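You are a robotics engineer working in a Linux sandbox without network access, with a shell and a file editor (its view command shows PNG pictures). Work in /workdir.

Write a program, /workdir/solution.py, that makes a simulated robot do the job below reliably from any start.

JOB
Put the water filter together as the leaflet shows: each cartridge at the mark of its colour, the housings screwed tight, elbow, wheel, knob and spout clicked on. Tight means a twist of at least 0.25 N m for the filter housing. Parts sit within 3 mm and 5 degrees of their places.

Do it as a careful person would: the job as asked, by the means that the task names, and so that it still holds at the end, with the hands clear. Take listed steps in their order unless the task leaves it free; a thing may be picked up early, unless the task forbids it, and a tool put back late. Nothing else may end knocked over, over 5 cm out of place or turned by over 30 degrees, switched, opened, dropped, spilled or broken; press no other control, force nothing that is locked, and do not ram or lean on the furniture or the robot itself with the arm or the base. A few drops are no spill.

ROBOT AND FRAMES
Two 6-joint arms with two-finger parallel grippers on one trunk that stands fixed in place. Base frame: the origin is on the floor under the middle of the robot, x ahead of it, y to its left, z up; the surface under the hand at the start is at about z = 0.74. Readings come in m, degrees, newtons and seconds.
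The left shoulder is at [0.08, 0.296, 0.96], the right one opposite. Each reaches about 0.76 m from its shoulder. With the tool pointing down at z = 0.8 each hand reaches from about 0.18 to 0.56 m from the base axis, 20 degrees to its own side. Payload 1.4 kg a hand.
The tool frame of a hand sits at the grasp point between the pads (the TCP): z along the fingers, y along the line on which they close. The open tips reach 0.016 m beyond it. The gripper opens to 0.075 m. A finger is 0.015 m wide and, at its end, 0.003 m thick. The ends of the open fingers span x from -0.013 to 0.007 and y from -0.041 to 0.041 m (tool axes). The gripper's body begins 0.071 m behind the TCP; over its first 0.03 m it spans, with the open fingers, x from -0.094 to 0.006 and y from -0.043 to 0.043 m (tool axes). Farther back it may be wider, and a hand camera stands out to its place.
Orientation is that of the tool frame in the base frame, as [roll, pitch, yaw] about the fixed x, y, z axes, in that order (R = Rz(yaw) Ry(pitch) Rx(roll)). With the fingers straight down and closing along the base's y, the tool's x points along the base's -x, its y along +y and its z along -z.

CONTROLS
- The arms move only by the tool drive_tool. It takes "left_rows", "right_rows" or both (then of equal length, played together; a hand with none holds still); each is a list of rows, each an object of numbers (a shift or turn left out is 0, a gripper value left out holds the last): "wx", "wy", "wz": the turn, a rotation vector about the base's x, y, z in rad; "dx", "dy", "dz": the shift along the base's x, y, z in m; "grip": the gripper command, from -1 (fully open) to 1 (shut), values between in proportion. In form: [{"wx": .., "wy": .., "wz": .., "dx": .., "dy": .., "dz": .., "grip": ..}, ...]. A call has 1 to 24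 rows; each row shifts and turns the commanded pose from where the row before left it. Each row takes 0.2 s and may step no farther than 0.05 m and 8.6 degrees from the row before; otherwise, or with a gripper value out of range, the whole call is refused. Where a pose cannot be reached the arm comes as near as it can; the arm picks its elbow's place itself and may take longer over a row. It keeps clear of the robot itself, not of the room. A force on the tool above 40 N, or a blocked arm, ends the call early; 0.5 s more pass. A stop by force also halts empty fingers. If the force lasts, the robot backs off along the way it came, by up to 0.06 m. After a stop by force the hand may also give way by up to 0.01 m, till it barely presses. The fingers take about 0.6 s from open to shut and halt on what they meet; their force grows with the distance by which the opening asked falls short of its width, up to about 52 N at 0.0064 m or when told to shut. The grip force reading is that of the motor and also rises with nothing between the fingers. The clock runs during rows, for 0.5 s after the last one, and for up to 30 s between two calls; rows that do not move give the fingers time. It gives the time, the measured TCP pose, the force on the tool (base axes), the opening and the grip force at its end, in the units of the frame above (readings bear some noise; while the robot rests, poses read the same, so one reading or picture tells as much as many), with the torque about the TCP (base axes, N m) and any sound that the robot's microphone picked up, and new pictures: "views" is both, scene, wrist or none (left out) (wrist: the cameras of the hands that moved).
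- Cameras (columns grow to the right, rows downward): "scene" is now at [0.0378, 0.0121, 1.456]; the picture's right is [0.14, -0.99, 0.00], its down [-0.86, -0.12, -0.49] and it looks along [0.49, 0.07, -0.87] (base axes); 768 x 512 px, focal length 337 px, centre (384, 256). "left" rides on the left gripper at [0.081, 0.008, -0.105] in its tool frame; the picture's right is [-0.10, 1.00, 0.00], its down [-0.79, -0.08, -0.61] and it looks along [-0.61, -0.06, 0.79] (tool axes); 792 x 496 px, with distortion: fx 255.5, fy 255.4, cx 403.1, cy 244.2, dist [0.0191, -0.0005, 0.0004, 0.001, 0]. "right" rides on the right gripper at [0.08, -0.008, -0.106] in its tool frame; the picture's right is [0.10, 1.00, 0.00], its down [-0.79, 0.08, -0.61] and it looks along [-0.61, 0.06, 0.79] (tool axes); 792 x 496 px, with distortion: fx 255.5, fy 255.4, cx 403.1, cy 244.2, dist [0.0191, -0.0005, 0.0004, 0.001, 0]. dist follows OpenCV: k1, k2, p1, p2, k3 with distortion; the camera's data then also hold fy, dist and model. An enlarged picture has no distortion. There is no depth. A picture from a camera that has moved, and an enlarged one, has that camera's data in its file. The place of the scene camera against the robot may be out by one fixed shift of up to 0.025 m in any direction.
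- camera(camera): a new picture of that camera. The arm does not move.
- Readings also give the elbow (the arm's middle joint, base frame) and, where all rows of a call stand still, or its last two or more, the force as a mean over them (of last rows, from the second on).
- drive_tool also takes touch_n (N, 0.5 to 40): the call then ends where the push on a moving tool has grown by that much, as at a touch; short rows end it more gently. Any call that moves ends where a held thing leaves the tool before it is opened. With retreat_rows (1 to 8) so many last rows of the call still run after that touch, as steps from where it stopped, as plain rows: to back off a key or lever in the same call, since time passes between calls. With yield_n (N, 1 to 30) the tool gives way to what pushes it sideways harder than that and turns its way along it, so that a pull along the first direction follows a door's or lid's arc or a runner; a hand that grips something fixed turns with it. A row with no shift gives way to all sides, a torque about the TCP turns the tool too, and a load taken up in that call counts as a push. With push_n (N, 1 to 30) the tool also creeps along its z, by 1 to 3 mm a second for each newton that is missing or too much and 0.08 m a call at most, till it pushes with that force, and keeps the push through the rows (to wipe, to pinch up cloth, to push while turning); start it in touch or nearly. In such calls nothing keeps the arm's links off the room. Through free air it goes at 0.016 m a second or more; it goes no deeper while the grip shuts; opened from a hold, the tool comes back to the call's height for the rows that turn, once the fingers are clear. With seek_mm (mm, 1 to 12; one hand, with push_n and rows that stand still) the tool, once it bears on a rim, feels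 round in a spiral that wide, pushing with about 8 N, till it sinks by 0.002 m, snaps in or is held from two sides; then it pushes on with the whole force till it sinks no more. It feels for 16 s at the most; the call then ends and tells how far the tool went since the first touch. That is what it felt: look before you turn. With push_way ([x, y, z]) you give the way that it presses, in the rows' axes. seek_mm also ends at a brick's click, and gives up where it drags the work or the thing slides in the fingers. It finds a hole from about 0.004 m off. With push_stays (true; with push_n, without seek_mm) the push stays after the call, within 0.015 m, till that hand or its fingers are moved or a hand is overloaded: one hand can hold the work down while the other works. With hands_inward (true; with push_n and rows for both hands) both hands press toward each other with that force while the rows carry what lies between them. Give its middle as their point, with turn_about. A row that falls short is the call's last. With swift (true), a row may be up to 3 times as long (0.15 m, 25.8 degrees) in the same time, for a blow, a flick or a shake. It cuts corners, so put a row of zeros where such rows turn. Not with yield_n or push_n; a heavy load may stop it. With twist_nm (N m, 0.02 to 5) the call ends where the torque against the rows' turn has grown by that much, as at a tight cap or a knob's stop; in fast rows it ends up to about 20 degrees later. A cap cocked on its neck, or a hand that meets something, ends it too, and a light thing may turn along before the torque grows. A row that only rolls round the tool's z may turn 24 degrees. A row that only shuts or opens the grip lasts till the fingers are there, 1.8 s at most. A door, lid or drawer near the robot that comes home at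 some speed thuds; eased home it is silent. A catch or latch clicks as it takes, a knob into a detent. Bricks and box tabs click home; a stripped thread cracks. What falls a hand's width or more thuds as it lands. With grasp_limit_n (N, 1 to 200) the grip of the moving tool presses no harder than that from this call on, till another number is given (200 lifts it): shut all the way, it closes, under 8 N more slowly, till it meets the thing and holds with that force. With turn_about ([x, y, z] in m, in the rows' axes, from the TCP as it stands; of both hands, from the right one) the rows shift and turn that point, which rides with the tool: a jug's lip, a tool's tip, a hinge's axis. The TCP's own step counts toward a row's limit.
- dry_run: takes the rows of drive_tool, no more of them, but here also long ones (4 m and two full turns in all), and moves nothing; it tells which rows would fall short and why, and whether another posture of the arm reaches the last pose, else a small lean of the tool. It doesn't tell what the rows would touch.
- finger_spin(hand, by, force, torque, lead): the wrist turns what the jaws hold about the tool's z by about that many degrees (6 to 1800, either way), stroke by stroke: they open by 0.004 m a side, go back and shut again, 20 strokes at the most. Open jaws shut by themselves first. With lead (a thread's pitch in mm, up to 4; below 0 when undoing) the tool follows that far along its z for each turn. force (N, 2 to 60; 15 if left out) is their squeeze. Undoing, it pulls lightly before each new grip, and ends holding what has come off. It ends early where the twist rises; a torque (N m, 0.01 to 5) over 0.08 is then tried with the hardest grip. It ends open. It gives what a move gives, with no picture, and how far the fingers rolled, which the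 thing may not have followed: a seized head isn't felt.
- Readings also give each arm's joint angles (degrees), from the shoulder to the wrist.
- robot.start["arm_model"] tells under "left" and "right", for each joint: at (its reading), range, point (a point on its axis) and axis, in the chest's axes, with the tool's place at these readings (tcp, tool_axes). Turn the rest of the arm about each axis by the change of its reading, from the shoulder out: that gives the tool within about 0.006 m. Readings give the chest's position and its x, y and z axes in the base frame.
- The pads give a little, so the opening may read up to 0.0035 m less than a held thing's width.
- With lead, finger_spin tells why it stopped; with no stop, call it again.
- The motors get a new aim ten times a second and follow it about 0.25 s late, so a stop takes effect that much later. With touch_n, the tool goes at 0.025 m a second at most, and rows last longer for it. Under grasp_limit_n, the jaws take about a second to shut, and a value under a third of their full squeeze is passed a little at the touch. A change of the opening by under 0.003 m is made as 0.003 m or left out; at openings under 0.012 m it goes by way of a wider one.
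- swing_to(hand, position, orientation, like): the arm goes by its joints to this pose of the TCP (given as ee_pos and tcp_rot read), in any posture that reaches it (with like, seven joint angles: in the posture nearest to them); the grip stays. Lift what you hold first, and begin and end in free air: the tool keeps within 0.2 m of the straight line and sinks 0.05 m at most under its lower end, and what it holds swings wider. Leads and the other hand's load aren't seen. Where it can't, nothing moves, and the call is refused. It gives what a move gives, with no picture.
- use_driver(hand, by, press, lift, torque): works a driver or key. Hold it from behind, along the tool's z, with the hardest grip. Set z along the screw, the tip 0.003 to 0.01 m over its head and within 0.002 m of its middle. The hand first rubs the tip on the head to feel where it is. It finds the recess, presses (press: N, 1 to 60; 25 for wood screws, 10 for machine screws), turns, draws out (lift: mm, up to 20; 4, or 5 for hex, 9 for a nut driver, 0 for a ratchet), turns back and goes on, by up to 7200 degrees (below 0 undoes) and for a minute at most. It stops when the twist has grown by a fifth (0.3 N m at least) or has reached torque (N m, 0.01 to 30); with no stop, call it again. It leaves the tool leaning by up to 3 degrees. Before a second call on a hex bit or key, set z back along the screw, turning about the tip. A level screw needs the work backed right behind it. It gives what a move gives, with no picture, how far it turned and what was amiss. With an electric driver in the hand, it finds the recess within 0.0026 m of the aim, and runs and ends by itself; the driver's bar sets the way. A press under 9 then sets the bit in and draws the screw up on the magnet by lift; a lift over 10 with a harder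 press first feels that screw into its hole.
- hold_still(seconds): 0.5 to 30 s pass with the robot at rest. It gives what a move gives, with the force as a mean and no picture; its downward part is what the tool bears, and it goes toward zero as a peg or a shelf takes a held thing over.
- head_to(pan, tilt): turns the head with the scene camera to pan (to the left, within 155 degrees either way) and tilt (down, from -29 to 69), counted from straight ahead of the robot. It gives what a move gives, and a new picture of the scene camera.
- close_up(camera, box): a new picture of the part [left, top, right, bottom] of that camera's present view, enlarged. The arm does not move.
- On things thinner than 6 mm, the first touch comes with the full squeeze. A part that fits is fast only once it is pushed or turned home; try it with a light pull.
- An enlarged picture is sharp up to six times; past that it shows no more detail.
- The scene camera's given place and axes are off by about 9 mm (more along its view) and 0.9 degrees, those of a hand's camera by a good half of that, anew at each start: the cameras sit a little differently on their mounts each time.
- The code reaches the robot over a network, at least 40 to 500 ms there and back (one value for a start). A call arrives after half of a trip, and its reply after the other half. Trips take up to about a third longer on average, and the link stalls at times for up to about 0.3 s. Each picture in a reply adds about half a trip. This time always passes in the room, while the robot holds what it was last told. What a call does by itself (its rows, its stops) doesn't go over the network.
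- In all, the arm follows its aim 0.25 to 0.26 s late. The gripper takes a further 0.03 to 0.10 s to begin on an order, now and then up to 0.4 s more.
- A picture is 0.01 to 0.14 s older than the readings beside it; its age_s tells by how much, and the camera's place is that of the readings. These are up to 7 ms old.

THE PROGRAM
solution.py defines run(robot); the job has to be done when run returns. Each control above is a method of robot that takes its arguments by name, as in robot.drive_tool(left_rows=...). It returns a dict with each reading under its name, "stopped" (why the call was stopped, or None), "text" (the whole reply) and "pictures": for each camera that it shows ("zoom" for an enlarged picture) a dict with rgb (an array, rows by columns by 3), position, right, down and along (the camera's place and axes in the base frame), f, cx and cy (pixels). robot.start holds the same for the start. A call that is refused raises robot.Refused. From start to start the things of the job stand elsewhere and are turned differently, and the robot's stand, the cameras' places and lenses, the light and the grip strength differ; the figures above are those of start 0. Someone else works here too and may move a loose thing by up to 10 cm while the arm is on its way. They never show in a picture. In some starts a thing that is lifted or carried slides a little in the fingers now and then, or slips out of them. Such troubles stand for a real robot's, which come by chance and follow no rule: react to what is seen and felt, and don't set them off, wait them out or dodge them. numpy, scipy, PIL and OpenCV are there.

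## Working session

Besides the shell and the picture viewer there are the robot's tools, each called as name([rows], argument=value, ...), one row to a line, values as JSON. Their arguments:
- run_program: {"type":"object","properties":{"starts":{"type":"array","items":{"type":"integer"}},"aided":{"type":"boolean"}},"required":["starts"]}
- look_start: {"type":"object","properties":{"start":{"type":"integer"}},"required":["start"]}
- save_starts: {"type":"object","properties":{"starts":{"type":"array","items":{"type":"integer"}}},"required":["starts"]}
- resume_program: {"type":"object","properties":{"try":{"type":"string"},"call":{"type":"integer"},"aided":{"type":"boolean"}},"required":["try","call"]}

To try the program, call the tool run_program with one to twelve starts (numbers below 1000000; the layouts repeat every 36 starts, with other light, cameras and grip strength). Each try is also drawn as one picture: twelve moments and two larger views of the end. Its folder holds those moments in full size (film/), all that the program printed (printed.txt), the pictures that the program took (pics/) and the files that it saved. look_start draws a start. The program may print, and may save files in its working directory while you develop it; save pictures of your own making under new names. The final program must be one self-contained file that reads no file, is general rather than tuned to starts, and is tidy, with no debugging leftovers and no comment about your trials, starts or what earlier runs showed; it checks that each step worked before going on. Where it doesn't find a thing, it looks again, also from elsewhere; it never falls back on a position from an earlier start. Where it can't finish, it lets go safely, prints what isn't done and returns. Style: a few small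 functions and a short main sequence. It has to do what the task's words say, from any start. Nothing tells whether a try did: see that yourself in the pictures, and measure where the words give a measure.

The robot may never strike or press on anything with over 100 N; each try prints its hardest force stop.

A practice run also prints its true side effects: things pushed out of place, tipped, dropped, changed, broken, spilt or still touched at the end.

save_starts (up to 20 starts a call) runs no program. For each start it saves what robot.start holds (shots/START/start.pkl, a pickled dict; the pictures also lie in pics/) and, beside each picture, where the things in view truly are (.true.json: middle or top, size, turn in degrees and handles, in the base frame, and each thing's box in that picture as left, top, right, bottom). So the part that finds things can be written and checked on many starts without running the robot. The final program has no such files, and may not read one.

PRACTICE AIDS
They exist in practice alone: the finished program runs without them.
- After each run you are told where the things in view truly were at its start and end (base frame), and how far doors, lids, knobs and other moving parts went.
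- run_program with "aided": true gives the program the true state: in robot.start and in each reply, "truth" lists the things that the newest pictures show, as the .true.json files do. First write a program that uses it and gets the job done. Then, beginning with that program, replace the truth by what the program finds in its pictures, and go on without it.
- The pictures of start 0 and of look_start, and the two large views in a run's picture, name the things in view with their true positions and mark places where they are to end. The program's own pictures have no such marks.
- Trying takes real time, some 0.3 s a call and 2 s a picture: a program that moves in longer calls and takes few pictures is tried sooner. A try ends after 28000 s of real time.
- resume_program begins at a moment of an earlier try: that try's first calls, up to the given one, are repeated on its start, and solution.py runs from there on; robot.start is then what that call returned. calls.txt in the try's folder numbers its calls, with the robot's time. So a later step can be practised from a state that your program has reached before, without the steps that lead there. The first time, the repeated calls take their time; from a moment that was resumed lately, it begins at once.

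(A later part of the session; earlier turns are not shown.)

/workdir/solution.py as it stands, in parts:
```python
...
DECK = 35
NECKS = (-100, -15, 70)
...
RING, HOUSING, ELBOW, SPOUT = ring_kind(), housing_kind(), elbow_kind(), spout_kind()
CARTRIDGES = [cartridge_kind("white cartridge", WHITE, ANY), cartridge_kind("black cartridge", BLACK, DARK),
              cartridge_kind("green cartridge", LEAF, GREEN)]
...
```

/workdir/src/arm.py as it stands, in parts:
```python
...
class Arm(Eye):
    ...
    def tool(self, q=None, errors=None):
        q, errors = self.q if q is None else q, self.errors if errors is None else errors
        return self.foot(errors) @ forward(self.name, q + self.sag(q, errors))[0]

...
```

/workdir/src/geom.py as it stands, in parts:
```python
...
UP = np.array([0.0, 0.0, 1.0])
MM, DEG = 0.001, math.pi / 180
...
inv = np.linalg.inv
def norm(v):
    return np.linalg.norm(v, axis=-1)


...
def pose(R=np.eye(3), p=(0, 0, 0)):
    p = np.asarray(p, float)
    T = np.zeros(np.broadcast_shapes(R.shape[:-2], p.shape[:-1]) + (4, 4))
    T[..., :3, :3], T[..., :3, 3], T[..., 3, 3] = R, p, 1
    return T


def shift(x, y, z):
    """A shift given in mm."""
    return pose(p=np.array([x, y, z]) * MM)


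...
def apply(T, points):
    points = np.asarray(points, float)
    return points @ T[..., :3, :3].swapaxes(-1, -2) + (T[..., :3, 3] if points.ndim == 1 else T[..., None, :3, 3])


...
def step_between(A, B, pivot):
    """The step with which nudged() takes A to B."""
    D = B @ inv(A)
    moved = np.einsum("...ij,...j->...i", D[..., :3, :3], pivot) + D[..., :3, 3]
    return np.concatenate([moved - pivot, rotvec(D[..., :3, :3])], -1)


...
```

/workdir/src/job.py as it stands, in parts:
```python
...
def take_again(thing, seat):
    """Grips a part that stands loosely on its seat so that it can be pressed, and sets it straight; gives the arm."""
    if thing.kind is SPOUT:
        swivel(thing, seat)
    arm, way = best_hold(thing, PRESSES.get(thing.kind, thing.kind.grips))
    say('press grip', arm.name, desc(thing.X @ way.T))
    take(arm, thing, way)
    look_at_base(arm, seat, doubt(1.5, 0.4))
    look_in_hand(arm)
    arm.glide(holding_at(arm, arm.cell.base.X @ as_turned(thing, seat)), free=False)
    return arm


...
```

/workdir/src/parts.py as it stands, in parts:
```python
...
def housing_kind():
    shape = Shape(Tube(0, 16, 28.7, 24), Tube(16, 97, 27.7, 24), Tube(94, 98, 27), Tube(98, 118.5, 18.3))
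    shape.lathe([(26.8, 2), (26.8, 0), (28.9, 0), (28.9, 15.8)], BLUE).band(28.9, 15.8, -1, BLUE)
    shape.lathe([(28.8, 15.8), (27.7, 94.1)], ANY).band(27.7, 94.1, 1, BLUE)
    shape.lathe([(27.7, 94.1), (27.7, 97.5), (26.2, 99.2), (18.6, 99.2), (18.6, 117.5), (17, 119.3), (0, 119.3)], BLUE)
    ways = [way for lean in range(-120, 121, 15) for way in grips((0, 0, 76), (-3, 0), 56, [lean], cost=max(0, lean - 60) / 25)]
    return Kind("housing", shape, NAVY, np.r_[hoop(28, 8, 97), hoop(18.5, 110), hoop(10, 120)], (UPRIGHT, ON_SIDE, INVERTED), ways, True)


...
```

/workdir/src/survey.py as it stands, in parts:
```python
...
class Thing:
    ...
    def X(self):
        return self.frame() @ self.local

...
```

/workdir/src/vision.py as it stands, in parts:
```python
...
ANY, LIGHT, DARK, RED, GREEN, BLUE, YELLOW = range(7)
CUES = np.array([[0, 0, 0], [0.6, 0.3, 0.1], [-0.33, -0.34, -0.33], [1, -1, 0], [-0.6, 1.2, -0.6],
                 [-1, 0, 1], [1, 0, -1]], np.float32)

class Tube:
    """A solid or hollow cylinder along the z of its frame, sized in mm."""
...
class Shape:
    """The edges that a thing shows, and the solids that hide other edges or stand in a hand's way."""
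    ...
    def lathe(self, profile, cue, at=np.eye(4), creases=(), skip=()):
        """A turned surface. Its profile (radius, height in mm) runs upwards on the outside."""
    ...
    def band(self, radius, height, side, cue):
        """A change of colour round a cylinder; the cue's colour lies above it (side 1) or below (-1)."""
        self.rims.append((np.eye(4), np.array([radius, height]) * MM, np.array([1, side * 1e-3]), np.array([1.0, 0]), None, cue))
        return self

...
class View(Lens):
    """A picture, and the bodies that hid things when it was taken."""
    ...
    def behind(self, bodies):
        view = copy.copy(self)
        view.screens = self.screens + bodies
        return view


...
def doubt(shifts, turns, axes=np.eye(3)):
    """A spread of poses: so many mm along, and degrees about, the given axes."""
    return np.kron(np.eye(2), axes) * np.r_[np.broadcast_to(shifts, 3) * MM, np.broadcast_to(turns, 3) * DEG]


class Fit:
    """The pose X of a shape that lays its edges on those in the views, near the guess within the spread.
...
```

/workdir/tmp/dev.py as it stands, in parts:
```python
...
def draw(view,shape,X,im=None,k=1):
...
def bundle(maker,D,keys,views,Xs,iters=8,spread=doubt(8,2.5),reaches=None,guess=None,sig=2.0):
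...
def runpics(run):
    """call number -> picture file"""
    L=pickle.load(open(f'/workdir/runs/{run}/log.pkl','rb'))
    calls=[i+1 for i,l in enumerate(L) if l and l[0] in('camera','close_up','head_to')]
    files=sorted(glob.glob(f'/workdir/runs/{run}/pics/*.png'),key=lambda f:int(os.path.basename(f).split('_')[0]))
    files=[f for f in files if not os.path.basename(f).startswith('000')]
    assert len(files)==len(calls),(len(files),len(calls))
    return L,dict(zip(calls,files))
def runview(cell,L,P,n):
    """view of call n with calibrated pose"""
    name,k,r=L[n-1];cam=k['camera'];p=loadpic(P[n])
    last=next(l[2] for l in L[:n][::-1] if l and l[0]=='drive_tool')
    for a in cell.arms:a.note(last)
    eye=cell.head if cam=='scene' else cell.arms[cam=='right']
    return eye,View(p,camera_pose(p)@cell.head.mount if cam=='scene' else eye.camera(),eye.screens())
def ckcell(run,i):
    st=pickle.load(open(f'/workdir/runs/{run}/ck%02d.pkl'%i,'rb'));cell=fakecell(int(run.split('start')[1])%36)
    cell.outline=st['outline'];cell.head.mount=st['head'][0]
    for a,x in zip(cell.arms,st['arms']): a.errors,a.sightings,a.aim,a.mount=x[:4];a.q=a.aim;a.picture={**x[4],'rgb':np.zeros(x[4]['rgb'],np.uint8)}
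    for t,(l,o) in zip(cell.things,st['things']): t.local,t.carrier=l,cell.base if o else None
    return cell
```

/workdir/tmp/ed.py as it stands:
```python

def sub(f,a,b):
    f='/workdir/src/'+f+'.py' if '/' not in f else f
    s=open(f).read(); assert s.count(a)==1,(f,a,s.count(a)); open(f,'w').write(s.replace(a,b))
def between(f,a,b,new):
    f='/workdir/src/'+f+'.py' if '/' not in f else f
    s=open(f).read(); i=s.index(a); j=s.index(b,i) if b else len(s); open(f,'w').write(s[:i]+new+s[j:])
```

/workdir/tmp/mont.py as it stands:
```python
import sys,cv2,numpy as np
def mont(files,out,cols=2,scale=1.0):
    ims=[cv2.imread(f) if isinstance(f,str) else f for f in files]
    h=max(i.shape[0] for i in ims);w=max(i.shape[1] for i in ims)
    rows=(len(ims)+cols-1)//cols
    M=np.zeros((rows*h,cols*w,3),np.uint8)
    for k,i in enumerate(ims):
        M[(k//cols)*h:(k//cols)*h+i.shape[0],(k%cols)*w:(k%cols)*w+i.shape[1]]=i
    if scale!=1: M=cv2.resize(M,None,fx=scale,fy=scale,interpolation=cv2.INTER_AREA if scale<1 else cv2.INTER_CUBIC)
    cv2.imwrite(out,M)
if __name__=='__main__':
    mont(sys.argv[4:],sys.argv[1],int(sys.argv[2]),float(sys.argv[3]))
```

```bash
cd /workdir && cat tmp/t53.py; cat tmp/pics.py; grep -h "fit \(look\|look_in_hand\) housing" runs/026_start*/log.txt | cut -c1-75 | awk '{print $4,$7}' | sort | awk '{printf "%s ", $0} END {print ""}' | sed 's/look_in_hand/H/g;s/look/L/g'
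```

```text
exec(open('/workdir/tmp/emu.py').read())
V={0:[],1:[],2:[]};XS={0:[],1:[],2:[]}
LV=[];LX=[]
for n in (1,7,9,10,11,12,13,14,15,16):
  cell=emucell(n);cell.things=cell.things[:2];survey(cell)
  T=cell.robot.truth;b=next(t for t in T if t['name']=='filter base');off=cell.base.X[:2,3]-b['centre'][:2]
  for i,(name,th) in enumerate(zip(('sediment','carbon','mineral'),cell.cartridges)):
    t=next(t for t in T if t['name']==name+' cartridge')
    X=pose(p=np.r_[t['centre'][:2]+off,TABLE]);v=cell.head.zoom(apply(X,th.kind.corners),0.02)
    f=cell.fit(th,X,[v],doubt((6,6,1.5),(1,1,6)));V[i].append(v);XS[i].append(f.X)
  if n!=11: LV.append(cell.head.zoom(apply(cell.leaflet.X,LEAFLET.corners),0.02));LX.append(cell.leaflet.X)
  del cell
for i,cue in enumerate((ANY,DARK,GREEN)):
  def maker(D):
    c,w,H,h,k=D['c'],D['w'],D['H'],D['h'],D['k']
    return Shape(Tube(0,90,18,8)).lathe([(h,10),(h,2),(8,0),(c,0),(c,6),(w,6),(w,H-6),(c,H-6),(c,H),(8,H),(h,H-k),(h,80)],cue,creases={1:ANY,3:ANY,8:ANY,10:LIGHT},skip=(4,5,6,7))
  bundle(maker,dict(c=18.8,w=18.2,H=90,h=6.1,k=2),['c','w','H','h'],V[i],XS[i],iters=6,spread=doubt((8,8,.7),.3),reaches=[4,4,3,3,2,2])
def maker(D):
    def on_sheet(xs,hs): return lattice(xs,0,hs)@rx(D['a']*DEG)
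    s=Shape().line((-200,0,0),(200,0,0),-UP,LIGHT)
    for side in (-1,1): s.line(*on_sheet(D['w']*side,(10,150)),(side,0,0),LIGHT)
    return s
for v,X in zip(LV,LX):
    bundle(maker,dict(a=30,w=210),['a','w'],[v],[X],iters=6,spread=doubt((8,8,.7),(.1,.1,2)),reaches=[12,10,8,4,2,2],sig=5)
import sys
sys.path.insert(0,'/workdir/tmp')
from dev import *
run=sys.argv[1];L,P=runpics(run)
cols=int(sys.argv[2]);sc=float(sys.argv[3])
fs=[P[int(n)] for n in sys.argv[4:] if int(n) in P]
print([n for n in sys.argv[4:] if int(n) in P])
mont(fs,'/workdir/tmp/m.png',cols,sc)
L 0.11 L 0.27 L 0.37 L 0.49 L 0.56 L 0.57 L 0.63 L 0.64 L 0.64 L 0.66 L 0.68 L 0.68 L 0.68 L 0.69 L 0.69 L 0.70 L 0.70 L 0.70 L 0.70 L 0.70 L 0.70 L 0.71 L 0.71 L 0.71 L 0.71 L 0.71 L 0.72 L 0.72 L 0.72 L 0.72 L 0.73 L 0.73 L 0.73 L 0.73 L 0.74 L 0.74 L 0.74 L 0.74 L 0.74 L 0.74 L 0.75 L 0.75 L 0.75 L 0.75 L 0.76 L 0.76 L 0.76 L 0.76 L 0.77 L 0.77 L 0.78 L 0.78 L 0.78 L 0.79 L 0.80 L 0.80 L 0.81 L 0.81 L 0.81 L 0.82 L 0.83 L 0.83 L 0.83 L 0.83 L 0.83 L 0.86 L 0.86 L 0.88 L 0.89 L 0.89 L 0.90 L 0.90 L 0.91 L 0.91 L 0.91 L 0.92 L 0.93 L 0.94 H 0.63 H 0.67 H 0.68 H 0.68 H 0.68 H 0.69 H 0.69 H 0.69 H 0.69 H 0.70 H 0.70 H 0.71 H 0.71 H 0.71 H 0.71 H 0.71 H 0.71 H 0.72 H 0.72 H 0.73 H 0.75 H 0.75 H 0.76 H 0.76 H 0.77 H 0.77 H 0.77 H 0.78 H 0.78 H 0.79 H 0.79 H 0.79 H 0.80 H 0.82 H 0.82 H 0.82 H 0.82 H 0.82 H 0.83 H 0.83 H 0.83 H 0.84 H 0.84 H 0.85 H 0.86 H 0.86 H 0.86 H 0.88 
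```

```bash
cd /workdir && cat > tmp/t61.py <<'E'
exec(open('/workdir/tmp/dev.py').read())
V=[];XS=[]
for run in ('026_start2','026_start4','026_start6','026_start1'):
    L,P=runpics(run);cell=ckcell(run,7)
    rows=[l for l in open(f'/workdir/runs/{run}/log.txt') if 'fit look housing' in l or 'fit look_in_hand housing' in l]
    k=0
    for l in rows:
        n=int(l[1:].split()[0]);p=np.array(re.findall(r'at \[([^\]]*)\]',l)[0].split(),float)*MM;share=float(l.split('share')[1].split()[0])
        if not(0.776<p[2]<0.88) or share<0.4 or norm(p[:2]-cell.base.X[:2,3])>0.13: continue
        k+=1
        if k%3: continue
        eye,v=runview(cell,L,P,n)
        others=[(CARTRIDGES[0].shape,cell.base.X@shift(x,0,DECK)) for x in NECKS if norm((cell.base.X@shift(x,0,DECK))[:2,3]-p[:2])>0.04]
        v=v.behind(others);f=Fit(HOUSING.shape,pose(p=p),[v],p+UP*.06,doubt(2,1.5))
        if f.share>0.4: V.append(v);XS.append(f.X)
print(len(V))
pickle.dump(([(v.picture,v.T,v.screens) for v in V],XS),open('/workdir/tmp/hv.pkl','wb'))
ims=[draw(v,HOUSING.shape,X) for v,X in zip(V,XS)]
for i,im in enumerate(ims): cv2.imwrite(f'/workdir/tmp/h{i}.jpg',im)
mont([f'/workdir/tmp/h{i}.jpg' for i in range(0,len(ims),max(1,len(ims)//9))][:9],'/workdir/tmp/m.png',3,0.8)
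E
python tmp/t61.py
```

```text
24
```

View /workdir/tmp/m.png

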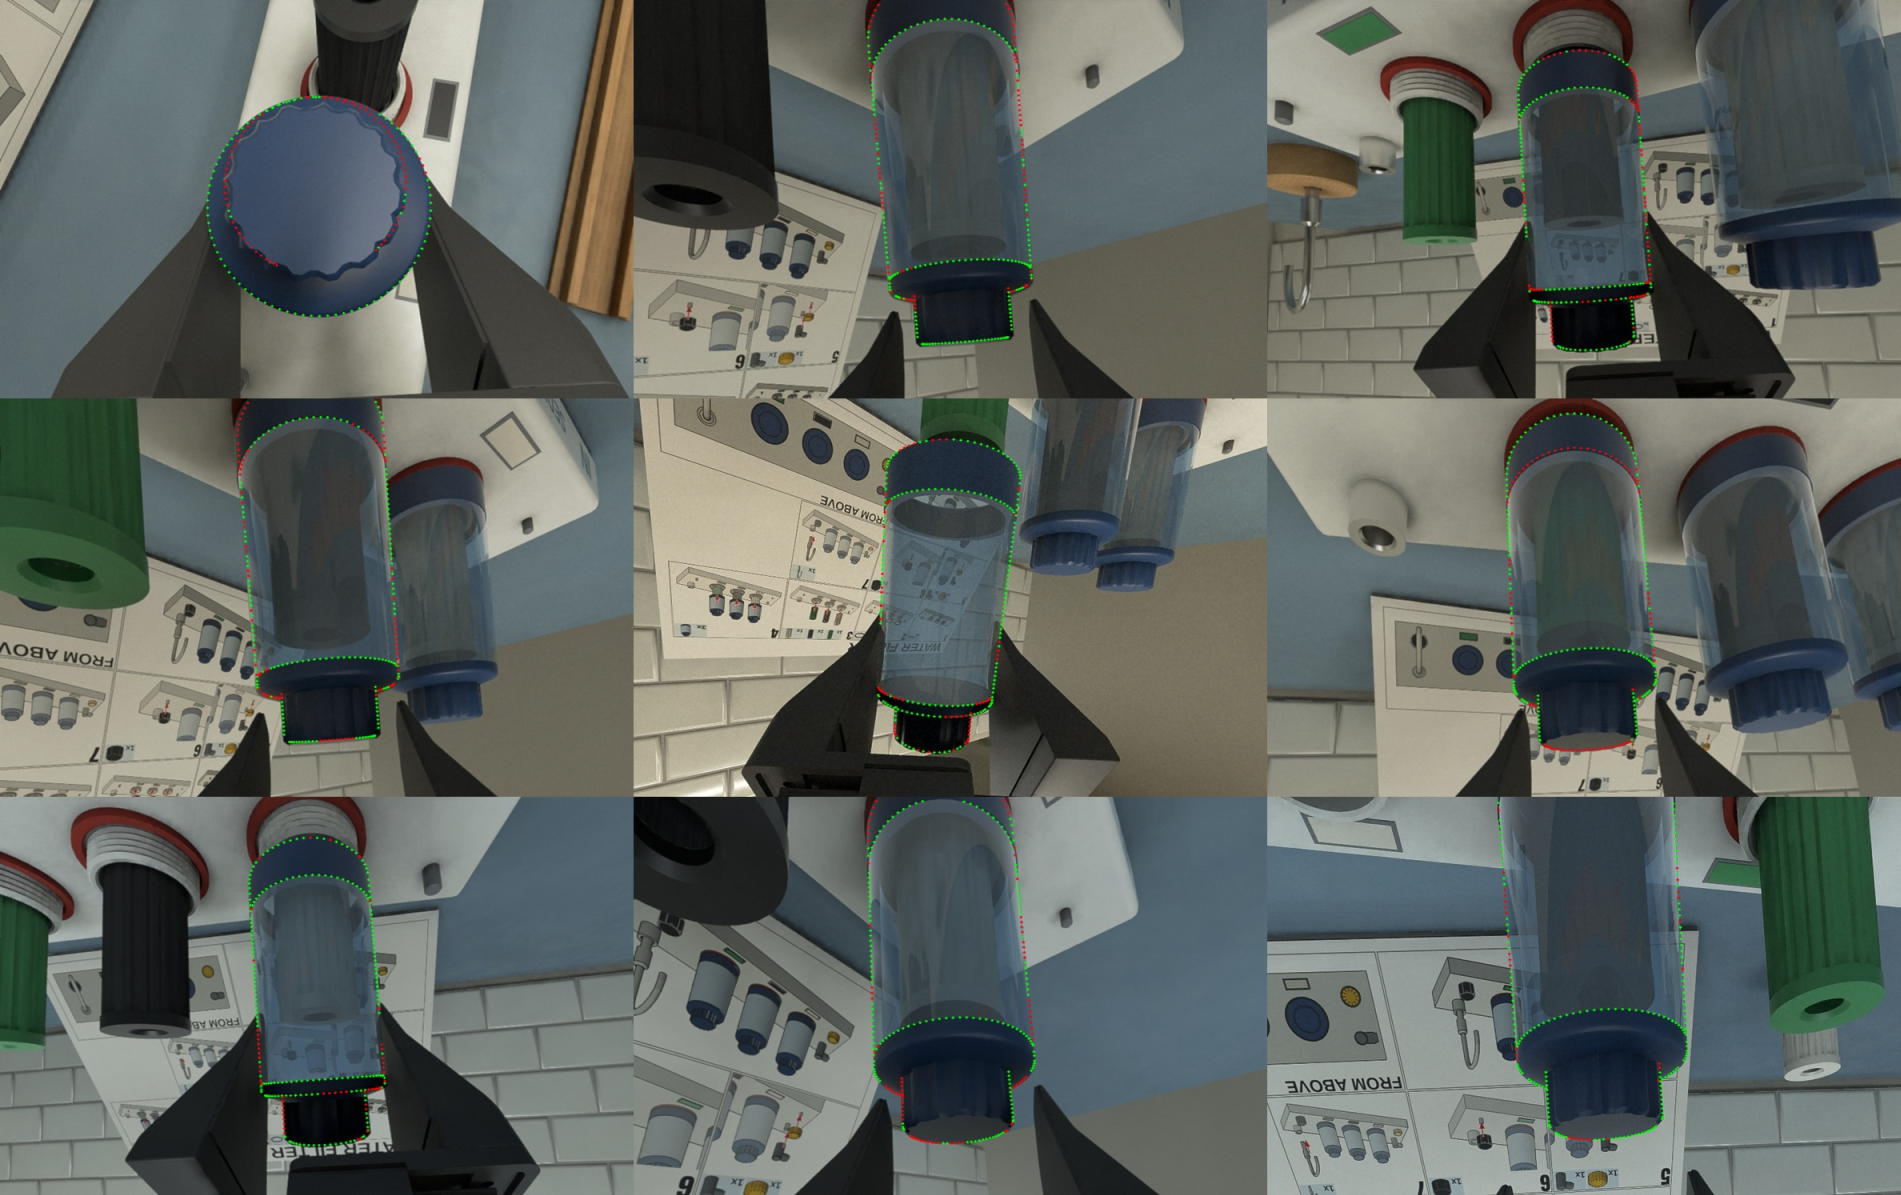

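```bash
cd /workdir && cat > tmp/t62.py <<'E'
exec(open('/workdir/tmp/dev.py').read())
VV,XS=pickle.load(open('/workdir/tmp/hv.pkl','rb'));V=[View(*v) for v in VV]
def maker(D,cue=BLUE):
    g=type('o',(),D)
    shape = Shape(Tube(0, 16, 28.7, 24), Tube(16, 97, 27.7, 24), Tube(94, 98, 27), Tube(98, 118, 18))
    shape.lathe([(26.8, 2), (26.8, 0), (g.rc, 0), (g.rc, g.hc)], BLUE).band(g.rc, g.hc, -1, BLUE)
    shape.lathe([(g.w0, g.hc), (g.w1, g.hs)], ANY).band(g.rs, g.hs, 1, BLUE)
    shape.lathe([(g.rs, g.hs), (g.rs, g.h2), (g.r3, g.h3), (g.rk, g.h3), (g.rk, g.hk), (g.r5, g.H), (0, g.H)], cue)
    return shape
D=dict(rc=28.9,hc=15.8,w0=28.8,w1=27.7,hs=94.1,rs=27.7,h2=97.5,r3=26.2,h3=99.2,rk=18.6,hk=117.5,r5=17,H=119.3)
def shares(S,XS): return np.array([Fit(S,X,[v],X[:3,3]+UP*.06,doubt(1,1)).share for v,X in zip(V,XS)])
s=shares(maker(D),XS);print(s,s.mean())
D2,X2=bundle(maker,D,['hc','w0','w1','hs','rs','h2','r3','h3','rk','hk','r5','H'],V,XS,iters=6,spread=doubt(2,1),reaches=[5,4,3,3,2,2],sig=1)
for cue in (BLUE,ANY):
    s=shares(maker(D2,cue),X2);print(s,s.mean())
E
python tmp/t62.py
```

```text
[0.62 0.82 0.77 0.78 0.72 0.71 0.75 0.73 0.82 0.86 0.71 0.71 0.86 0.82 0.72 0.83 0.89 0.81 0.73 0.73 0.87 0.87 0.71 0.73] 0.7745937082169583
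share [0.53 0.71 0.64 0.73 0.61 0.54 0.52 0.58 0.65 0.73 0.65 0.69 0.76 0.76 0.64 0.71 0.84 0.62 0.59 0.54 0.69 0.81 0.54 0.57]
hc=16.24(0.06), w0=28.81(0.04), w1=27.85(0.05), hs=94.30(0.14), rs=27.68(0.05), h2=97.37(0.23), r3=27.04(0.10), h3=98.85(0.15), rk=18.50(0.04), hk=117.54(0.20), r5=17.35(0.13), H=119.04(0.18)
[0.63 0.79 0.8  0.83 0.74 0.74 0.76 0.82 0.8  0.85 0.73 0.79 0.9  0.84 0.73 0.81 0.91 0.83 0.79 0.76 0.88 0.86 0.74 0.74] 0.7938767942262658
[0.75 0.87 0.79 0.93 0.81 0.75 0.76 0.78 0.88 0.85 0.81 0.89 0.91 0.9  0.9  0.86 0.95 0.86 0.82 0.84 0.9  0.94 0.77 0.7 ] 0.8421687560421721
```

```bash
cd /workdir && cat > tmp/t63.py <<'E'
exec(open('/workdir/tmp/t62.py').read().split('s=shares(maker(D),XS)')[0])
D=dict(rc=28.9,hc=16.2,w0=28.8,w1=27.85,hs=94.3,rs=27.7,h2=97.4,r3=27,h3=98.9,rk=18.5,hk=117.5,r5=17.3,H=119)
for b in (1,.8,.6,.4):
    CUES[BLUE]=(-1,0,b)
    s=shares(maker(D),XS);print(b,s,s.mean())
E
python tmp/t63.py
```

```text
1 [0.63 0.79 0.8  0.83 0.73 0.71 0.71 0.79 0.81 0.85 0.72 0.78 0.93 0.83 0.72 0.81 0.89 0.82 0.79 0.76 0.87 0.87 0.72 0.72] 0.787805696848373
0.8 [0.71 0.85 0.8  0.9  0.84 0.8  0.84 0.84 0.88 0.86 0.82 0.89 0.92 0.88 0.83 0.88 0.9  0.8  0.82 0.77 0.97 0.91 0.74 0.77] 0.8427864299115702
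0.6 [0.7  0.88 0.8  0.93 0.86 0.8  0.8  0.83 0.92 0.88 0.83 0.88 0.91 0.91 0.87 0.87 0.9  0.86 0.77 0.75 0.96 0.94 0.71 0.77] 0.8478699559698998
0.4 [0.69 0.9  0.84 0.91 0.86 0.83 0.82 0.85 0.89 0.88 0.84 0.89 0.89 0.91 0.91 0.86 0.92 0.87 0.75 0.75 0.96 0.93 0.74 0.77] 0.8521622394560854
```

```bash
cd /workdir && python - <<'E'
exec(open('tmp/ed.py').read())
sub('geom',"[-1, 0, 1], [1, 0, -1]]","[-1, 0, 0.7], [1, 0, -1]]")
between('parts',"    shape.lathe([(26.8, 2)","    ways = [way for lean in range(-120","""    shape.lathe([(26.8, 2), (26.8, 0), (28.9, 0), (28.9, 16.2)], BLUE).band(28.9, 16.2, -1, BLUE)
    shape.lathe([(28.8, 16.2), (27.8, 94.3)], ANY).band(27.7, 94.3, 1, BLUE)
    shape.lathe([(27.7, 94.3), (27.7, 97.4), (27, 98.9), (18.5, 98.9), (18.5, 117.5), (17.3, 119), (0, 119)], BLUE)
""")
E
awk -F'[][ ]' '$2>=349 && $2<=424' runs/026_start2/log.txt | grep -v "recover \(ring\|leaf\|seal\|spout\|wheel\|knob\|elbow\)\|down" | cut -c1-190
```

```text
[349 410s]   fit look white cartridge share 0.69 n 125 at [525.55 240.71 775.67] step [-0.44  0.21  0.16] [ 0.39 -0.43 -0.01] sd [0.85 0.18 0.31]
[349 410s] measured off [-0.52 -0.05  0.16] tilt [ 0.47  0.35 -0.01] F [ 2.4  0.7 -1. ] M [ 0.   -0.05  0.  ] w 43.9
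[349 410s] checkpoint 6 call 349
[349 410s] === STEP 6 housing
[349 410s] take housing left h-16 l45 [ 0.  0. 76.]
[352 416s]   fit look housing share 0.73 n 197 at [ 540.2  -147.74  768.49] step [ 0.53  0.19 -0.41] [ 0.01  0.03 -0.13] sd [0.51 0.18 0.27]
[354 418s]   fit look housing share 0.74 n 174 at [ 541.13 -146.37  768.48] step [ 0.82  0.99 -0.08] [-0.02 -0.06  0.38] sd [0.47 0.19 0.2 ]
[358 424s] gripped housing 54.1 err [-1.88 -0.83  0.23]
[361 428s] bring True h111 l-45 [0.53 0.24 0.79]
[364 438s]   fit look_at_base base share 0.89 n 55 at [533.66 139.26 740.38] step [-1.06 -1.3  -0.24] [-0.01  0.01  0.03] sd [0.22 0.34 1.18]
[365 438s]   fit look_at_base base share 0.93 n 278 at [534.12 140.27 740.4 ] step [-0.41 -0.31 -0.16] [ 0.03  0.02 -0.07] sd [0.29 0.15 0.35]
[366 438s]   fit look_in_hand housing share 0.68 n 167 at [525.74 247.11 902.13] step [-0.54  0.94  0.94] [ 3.11  0.84 -0.03] sd [0.19 0.19 0.43]
[366 438s]   fit look_in_hand housing share 0.67 n 166 at [526.25 247.93 902.29] step [-0.46  1.12  1.06] [ 3.61  0.52 -0.08] sd [0.22 0.2  0.45]
[366 438s] bring True h111 l-48 [0.53 0.24 0.79]
[368 440s]   fit look_at_base base share 0.93 n 55 at [534.29 139.98 740.74] step [-0.27 -0.28  0.23] [-0.06 -0.02  0.24] sd [0.24 0.25 1.15]
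[369 440s]   fit look_at_base base share 0.93 n 280 at [534.15 140.25 740.33] step [ 0.04 -0.03 -0.06] [0.01 0.02 0.  ] sd [0.29 0.15 0.35]
[370 440s]   fit look_in_hand housing share 0.69 n 166 at [525.04 239.02 894.55] step [0.04 0.16 0.07] [ 0.38 -0.12 -0.01] sd [0.2  0.21 0.43]
[370 440s]   fit look_in_hand housing share 0.68 n 158 at [524.58 243.24 894.86] step [-0.11  1.14  0.24] [ 2.9   0.13 -0.12] sd [0.18 0.17 0.47]
[372 443s]   fit look_at_base base share 0.93 n 60 at [534.17 140.09 740.53] step [-0.35 -0.19  0.21] [-0.    0.02  0.22] sd [0.19 0.21 0.92]
[373 443s]   fit look_in_hand housing share 0.69 n 166 at [525.24 239.28 874.47] step [-0.    0.01  0.01] [ 0.1  -0.12 -0.  ] sd [0.21 0.21 0.43]
[373 443s]   fit look_in_hand housing share 0.69 n 165 at [525.84 239.66 874.45] step [ 0.12  0.1  -0.01] [ 0.33 -0.5  -0.01] sd [0.19 0.21 0.44]
[376 446s] lined up off [-0.08  0.1  81.76] tilt [ 0.02  0.02 -0.08] F [ 1.4 -0.4 -0.6] M [-0.02  0.    0.01] w 54.1
[379 450s]   fit look_at_base base share 0.83 n 53 at [533.98 140.71 740.27] step [-0.25  0.58 -0.2 ] [ 0.04 -0.01  0.03] sd [0.27 0.32 0.65]
[380 450s]   fit look_at_base base share 0.93 n 223 at [534.07 140.27 740.42] step [ 0.24  0.18 -0.06] [ 0.03  0.02 -0.19] sd [0.36 0.15 0.39]
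[381 450s]   fit look_in_hand housing share 0.63 n 164 at [523.9  241.03 799.43] step [ 0.03  0.24 -0.02] [ 0.57 -0.09 -0.01] sd [0.19 0.23 0.43]
[381 450s]   fit look_in_hand housing share 0.68 n 152 at [524.17 244.99 799.58] step [0.05 1.17 0.04] [ 2.93 -0.28 -0.14] sd [0.18 0.17 0.46]
[383 453s] lined up off [-0.15 -0.78  9.35] tilt [ 0.11  0.   -0.15] F [-0.3  0.  -0.2] M [ 0.01  0.03 -0.02] w 54.1
[392 463s] stroke left h50 l50 -119.99999999999999
[396 472s]   fit look housing share 0.27 n 167 at [520.39 233.74 795.02] step [-5.01 -6.06 -0.94] [-0.05 -0.19  0.08] sd [0.9  1.36 1.08]
[396 472s] SETBACK the housing is not where it was ['persist', 'screw', 'approach', 'look']
[401 479s]   fit recover base share 0.94 n 257 at [534.24 140.26 740.2 ] step [ 0.17  0.02 -0.21] [-0.05  0.01 -0.05] sd [0.39 0.15 0.53]
[405 479s]   fit recover housing share 0.85 n 158 at [ 588.43 -355.91  769.12] step [-0.03  0.    0.05] [-0.01 -0.02 -0.03] sd [0.91 0.61 1.19]
[406 479s]   fit recover housing share 0.70 n 169 at [521.43 237.9  793.83] step [-4.39 -2.28 -1.83] [ 0.26 -0.34 -0.01] sd [0.97 0.57 1.26]
[407 479s]   fit recover housing share 0.82 n 184 at [ 377.57 -365.75  769.24] step [-0.06  0.03  0.12] [-0.01 -0.02 -0.04] sd [0.48 0.57 1.07]
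[411 479s] stroke left h50 l50 -119.99999999999999
[414 488s]   fit look housing share 0.64 n 168 at [523.47 237.62 790.3 ] step [-2.2  -2.52 -3.51] [ 0.22 -0.2  -0.01] sd [0.59 0.66 0.53]
[416 491s]   fit look housing share 0.74 n 189 at [523.83 239.61 788.65] step [ 0.58  2.28 -1.66] [-0.28  0.22  0.01] sd [0.47 0.54 0.27]
[421 496s]   fit look_at_base base share 1.00 n 51 at [533.87 140.91 740.29] step [-0.46  0.56  0.32] [ 0.13 -0.02  0.04] sd [0.51 1.03 0.62]
[422 496s]   fit look_at_base base share 0.89 n 253 at [534.23 140.26 740.2 ] step [-0.01  0.   -0.  ] [-0.   -0.01 -0.  ] sd [0.3  0.14 0.35]
[423 496s]   fit look housing share 0.56 n 212 at [525.22 240.81 788.94] step [0.71 0.29 0.28] [ 0.88 -0.67 -0.01] sd [0.33 0.36 0.37]
[423 496s] measured off [-0.93 -0.13 13.79] tilt [ 0.72  0.76 -0.  ] F [0.4 0.3 0.7] M [ 0.01 -0.06 -0.02] w 52.1
[424 498s] gripped housing 36.0 err [1.62 0.79 0.4 ]Traceback (most recent call last):
  File "<stdin>", line 2, in <module>
  File "<string>", line 4, in sub
AssertionError: ('/workdir/src/geom.py', '[-1, 0, 1], [1, 0, -1]]', 0)
```

```bash
cd /workdir && grep -n "\[-1, 0, 1\]" src/*.py && python - <<'E'
exec(open('tmp/ed.py').read())
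sub('vision',"[-1, 0, 1], [1, 0, -1]]","[-1, 0, 0.7], [1, 0, -1]]")
between('parts',"    shape.lathe([(26.8, 2)","    ways = [way for lean in range(-120","""    shape.lathe([(26.8, 2), (26.8, 0), (28.9, 0), (28.9, 16.2)], BLUE).band(28.9, 16.2, -1, BLUE)
    shape.lathe([(28.8, 16.2), (27.8, 94.3)], ANY).band(27.7, 94.3, 1, BLUE)
    shape.lathe([(27.7, 94.3), (27.7, 97.4), (27, 98.9), (18.5, 98.9), (18.5, 117.5), (17.3, 119), (0, 119)], BLUE)
""")
E
cat > tmp/t64.py <<'E'
exec(open('/workdir/tmp/dev.py').read())
run='026_start2';L,P=runpics(run);cell=ckcell(run,7)
eye,v=runview(cell,L,P,366);T=eye.tool()
X=pose(p=np.array([525.74,247.11,902.13])*MM)
way=[w for w in HOUSING.grips if abs(np.degrees(math.acos(-w.T[2,2]))-45)<1]
for w in way:
    X=T@inv(w.T)
    if X[2,2]<.9: continue
    pad=apply(T,w.pad)
    for sp in (doubt((1.5, 0.7, 1.5), (1.5, 2.5, 1.5), T[:3, :3]),doubt((1, 0.5, 1), (0.7,1,0.7), T[:3, :3]),doubt((6, 1, 6), (2, 12, 2), T[:3, :3])):
        f=Fit(HOUSING.shape,X,[v],pad,sp);print(f.share,step_between(X,f.X,pad)/np.repeat((MM,DEG),3),np.sqrt(np.diag(f.covariance))/np.repeat((MM,DEG),3))
    cv2.imwrite('/workdir/tmp/m.png',draw(v,HOUSING.shape,f.X,k=2))
E
python tmp/t64.py
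```

```text
src/vision.py:8:                 [-1, 0, 1], [1, 0, -1]], np.float32)
0.7333333333333333 [ 0.5  -1.05  1.59 -0.21 -0.98 -0.02] [0.15 0.15 0.43 0.37 0.31 1.5 ]
0.7222222222222222 [ 0.4  -1.08  1.44 -0.3  -0.58 -0.02] [0.14 0.15 0.41 0.37 0.35 0.7 ]
0.7090909090909091 [ 0.1   0.03  2.71  3.68  0.19 -0.11] [0.2  0.19 0.45 0.46 0.54 1.99]
```

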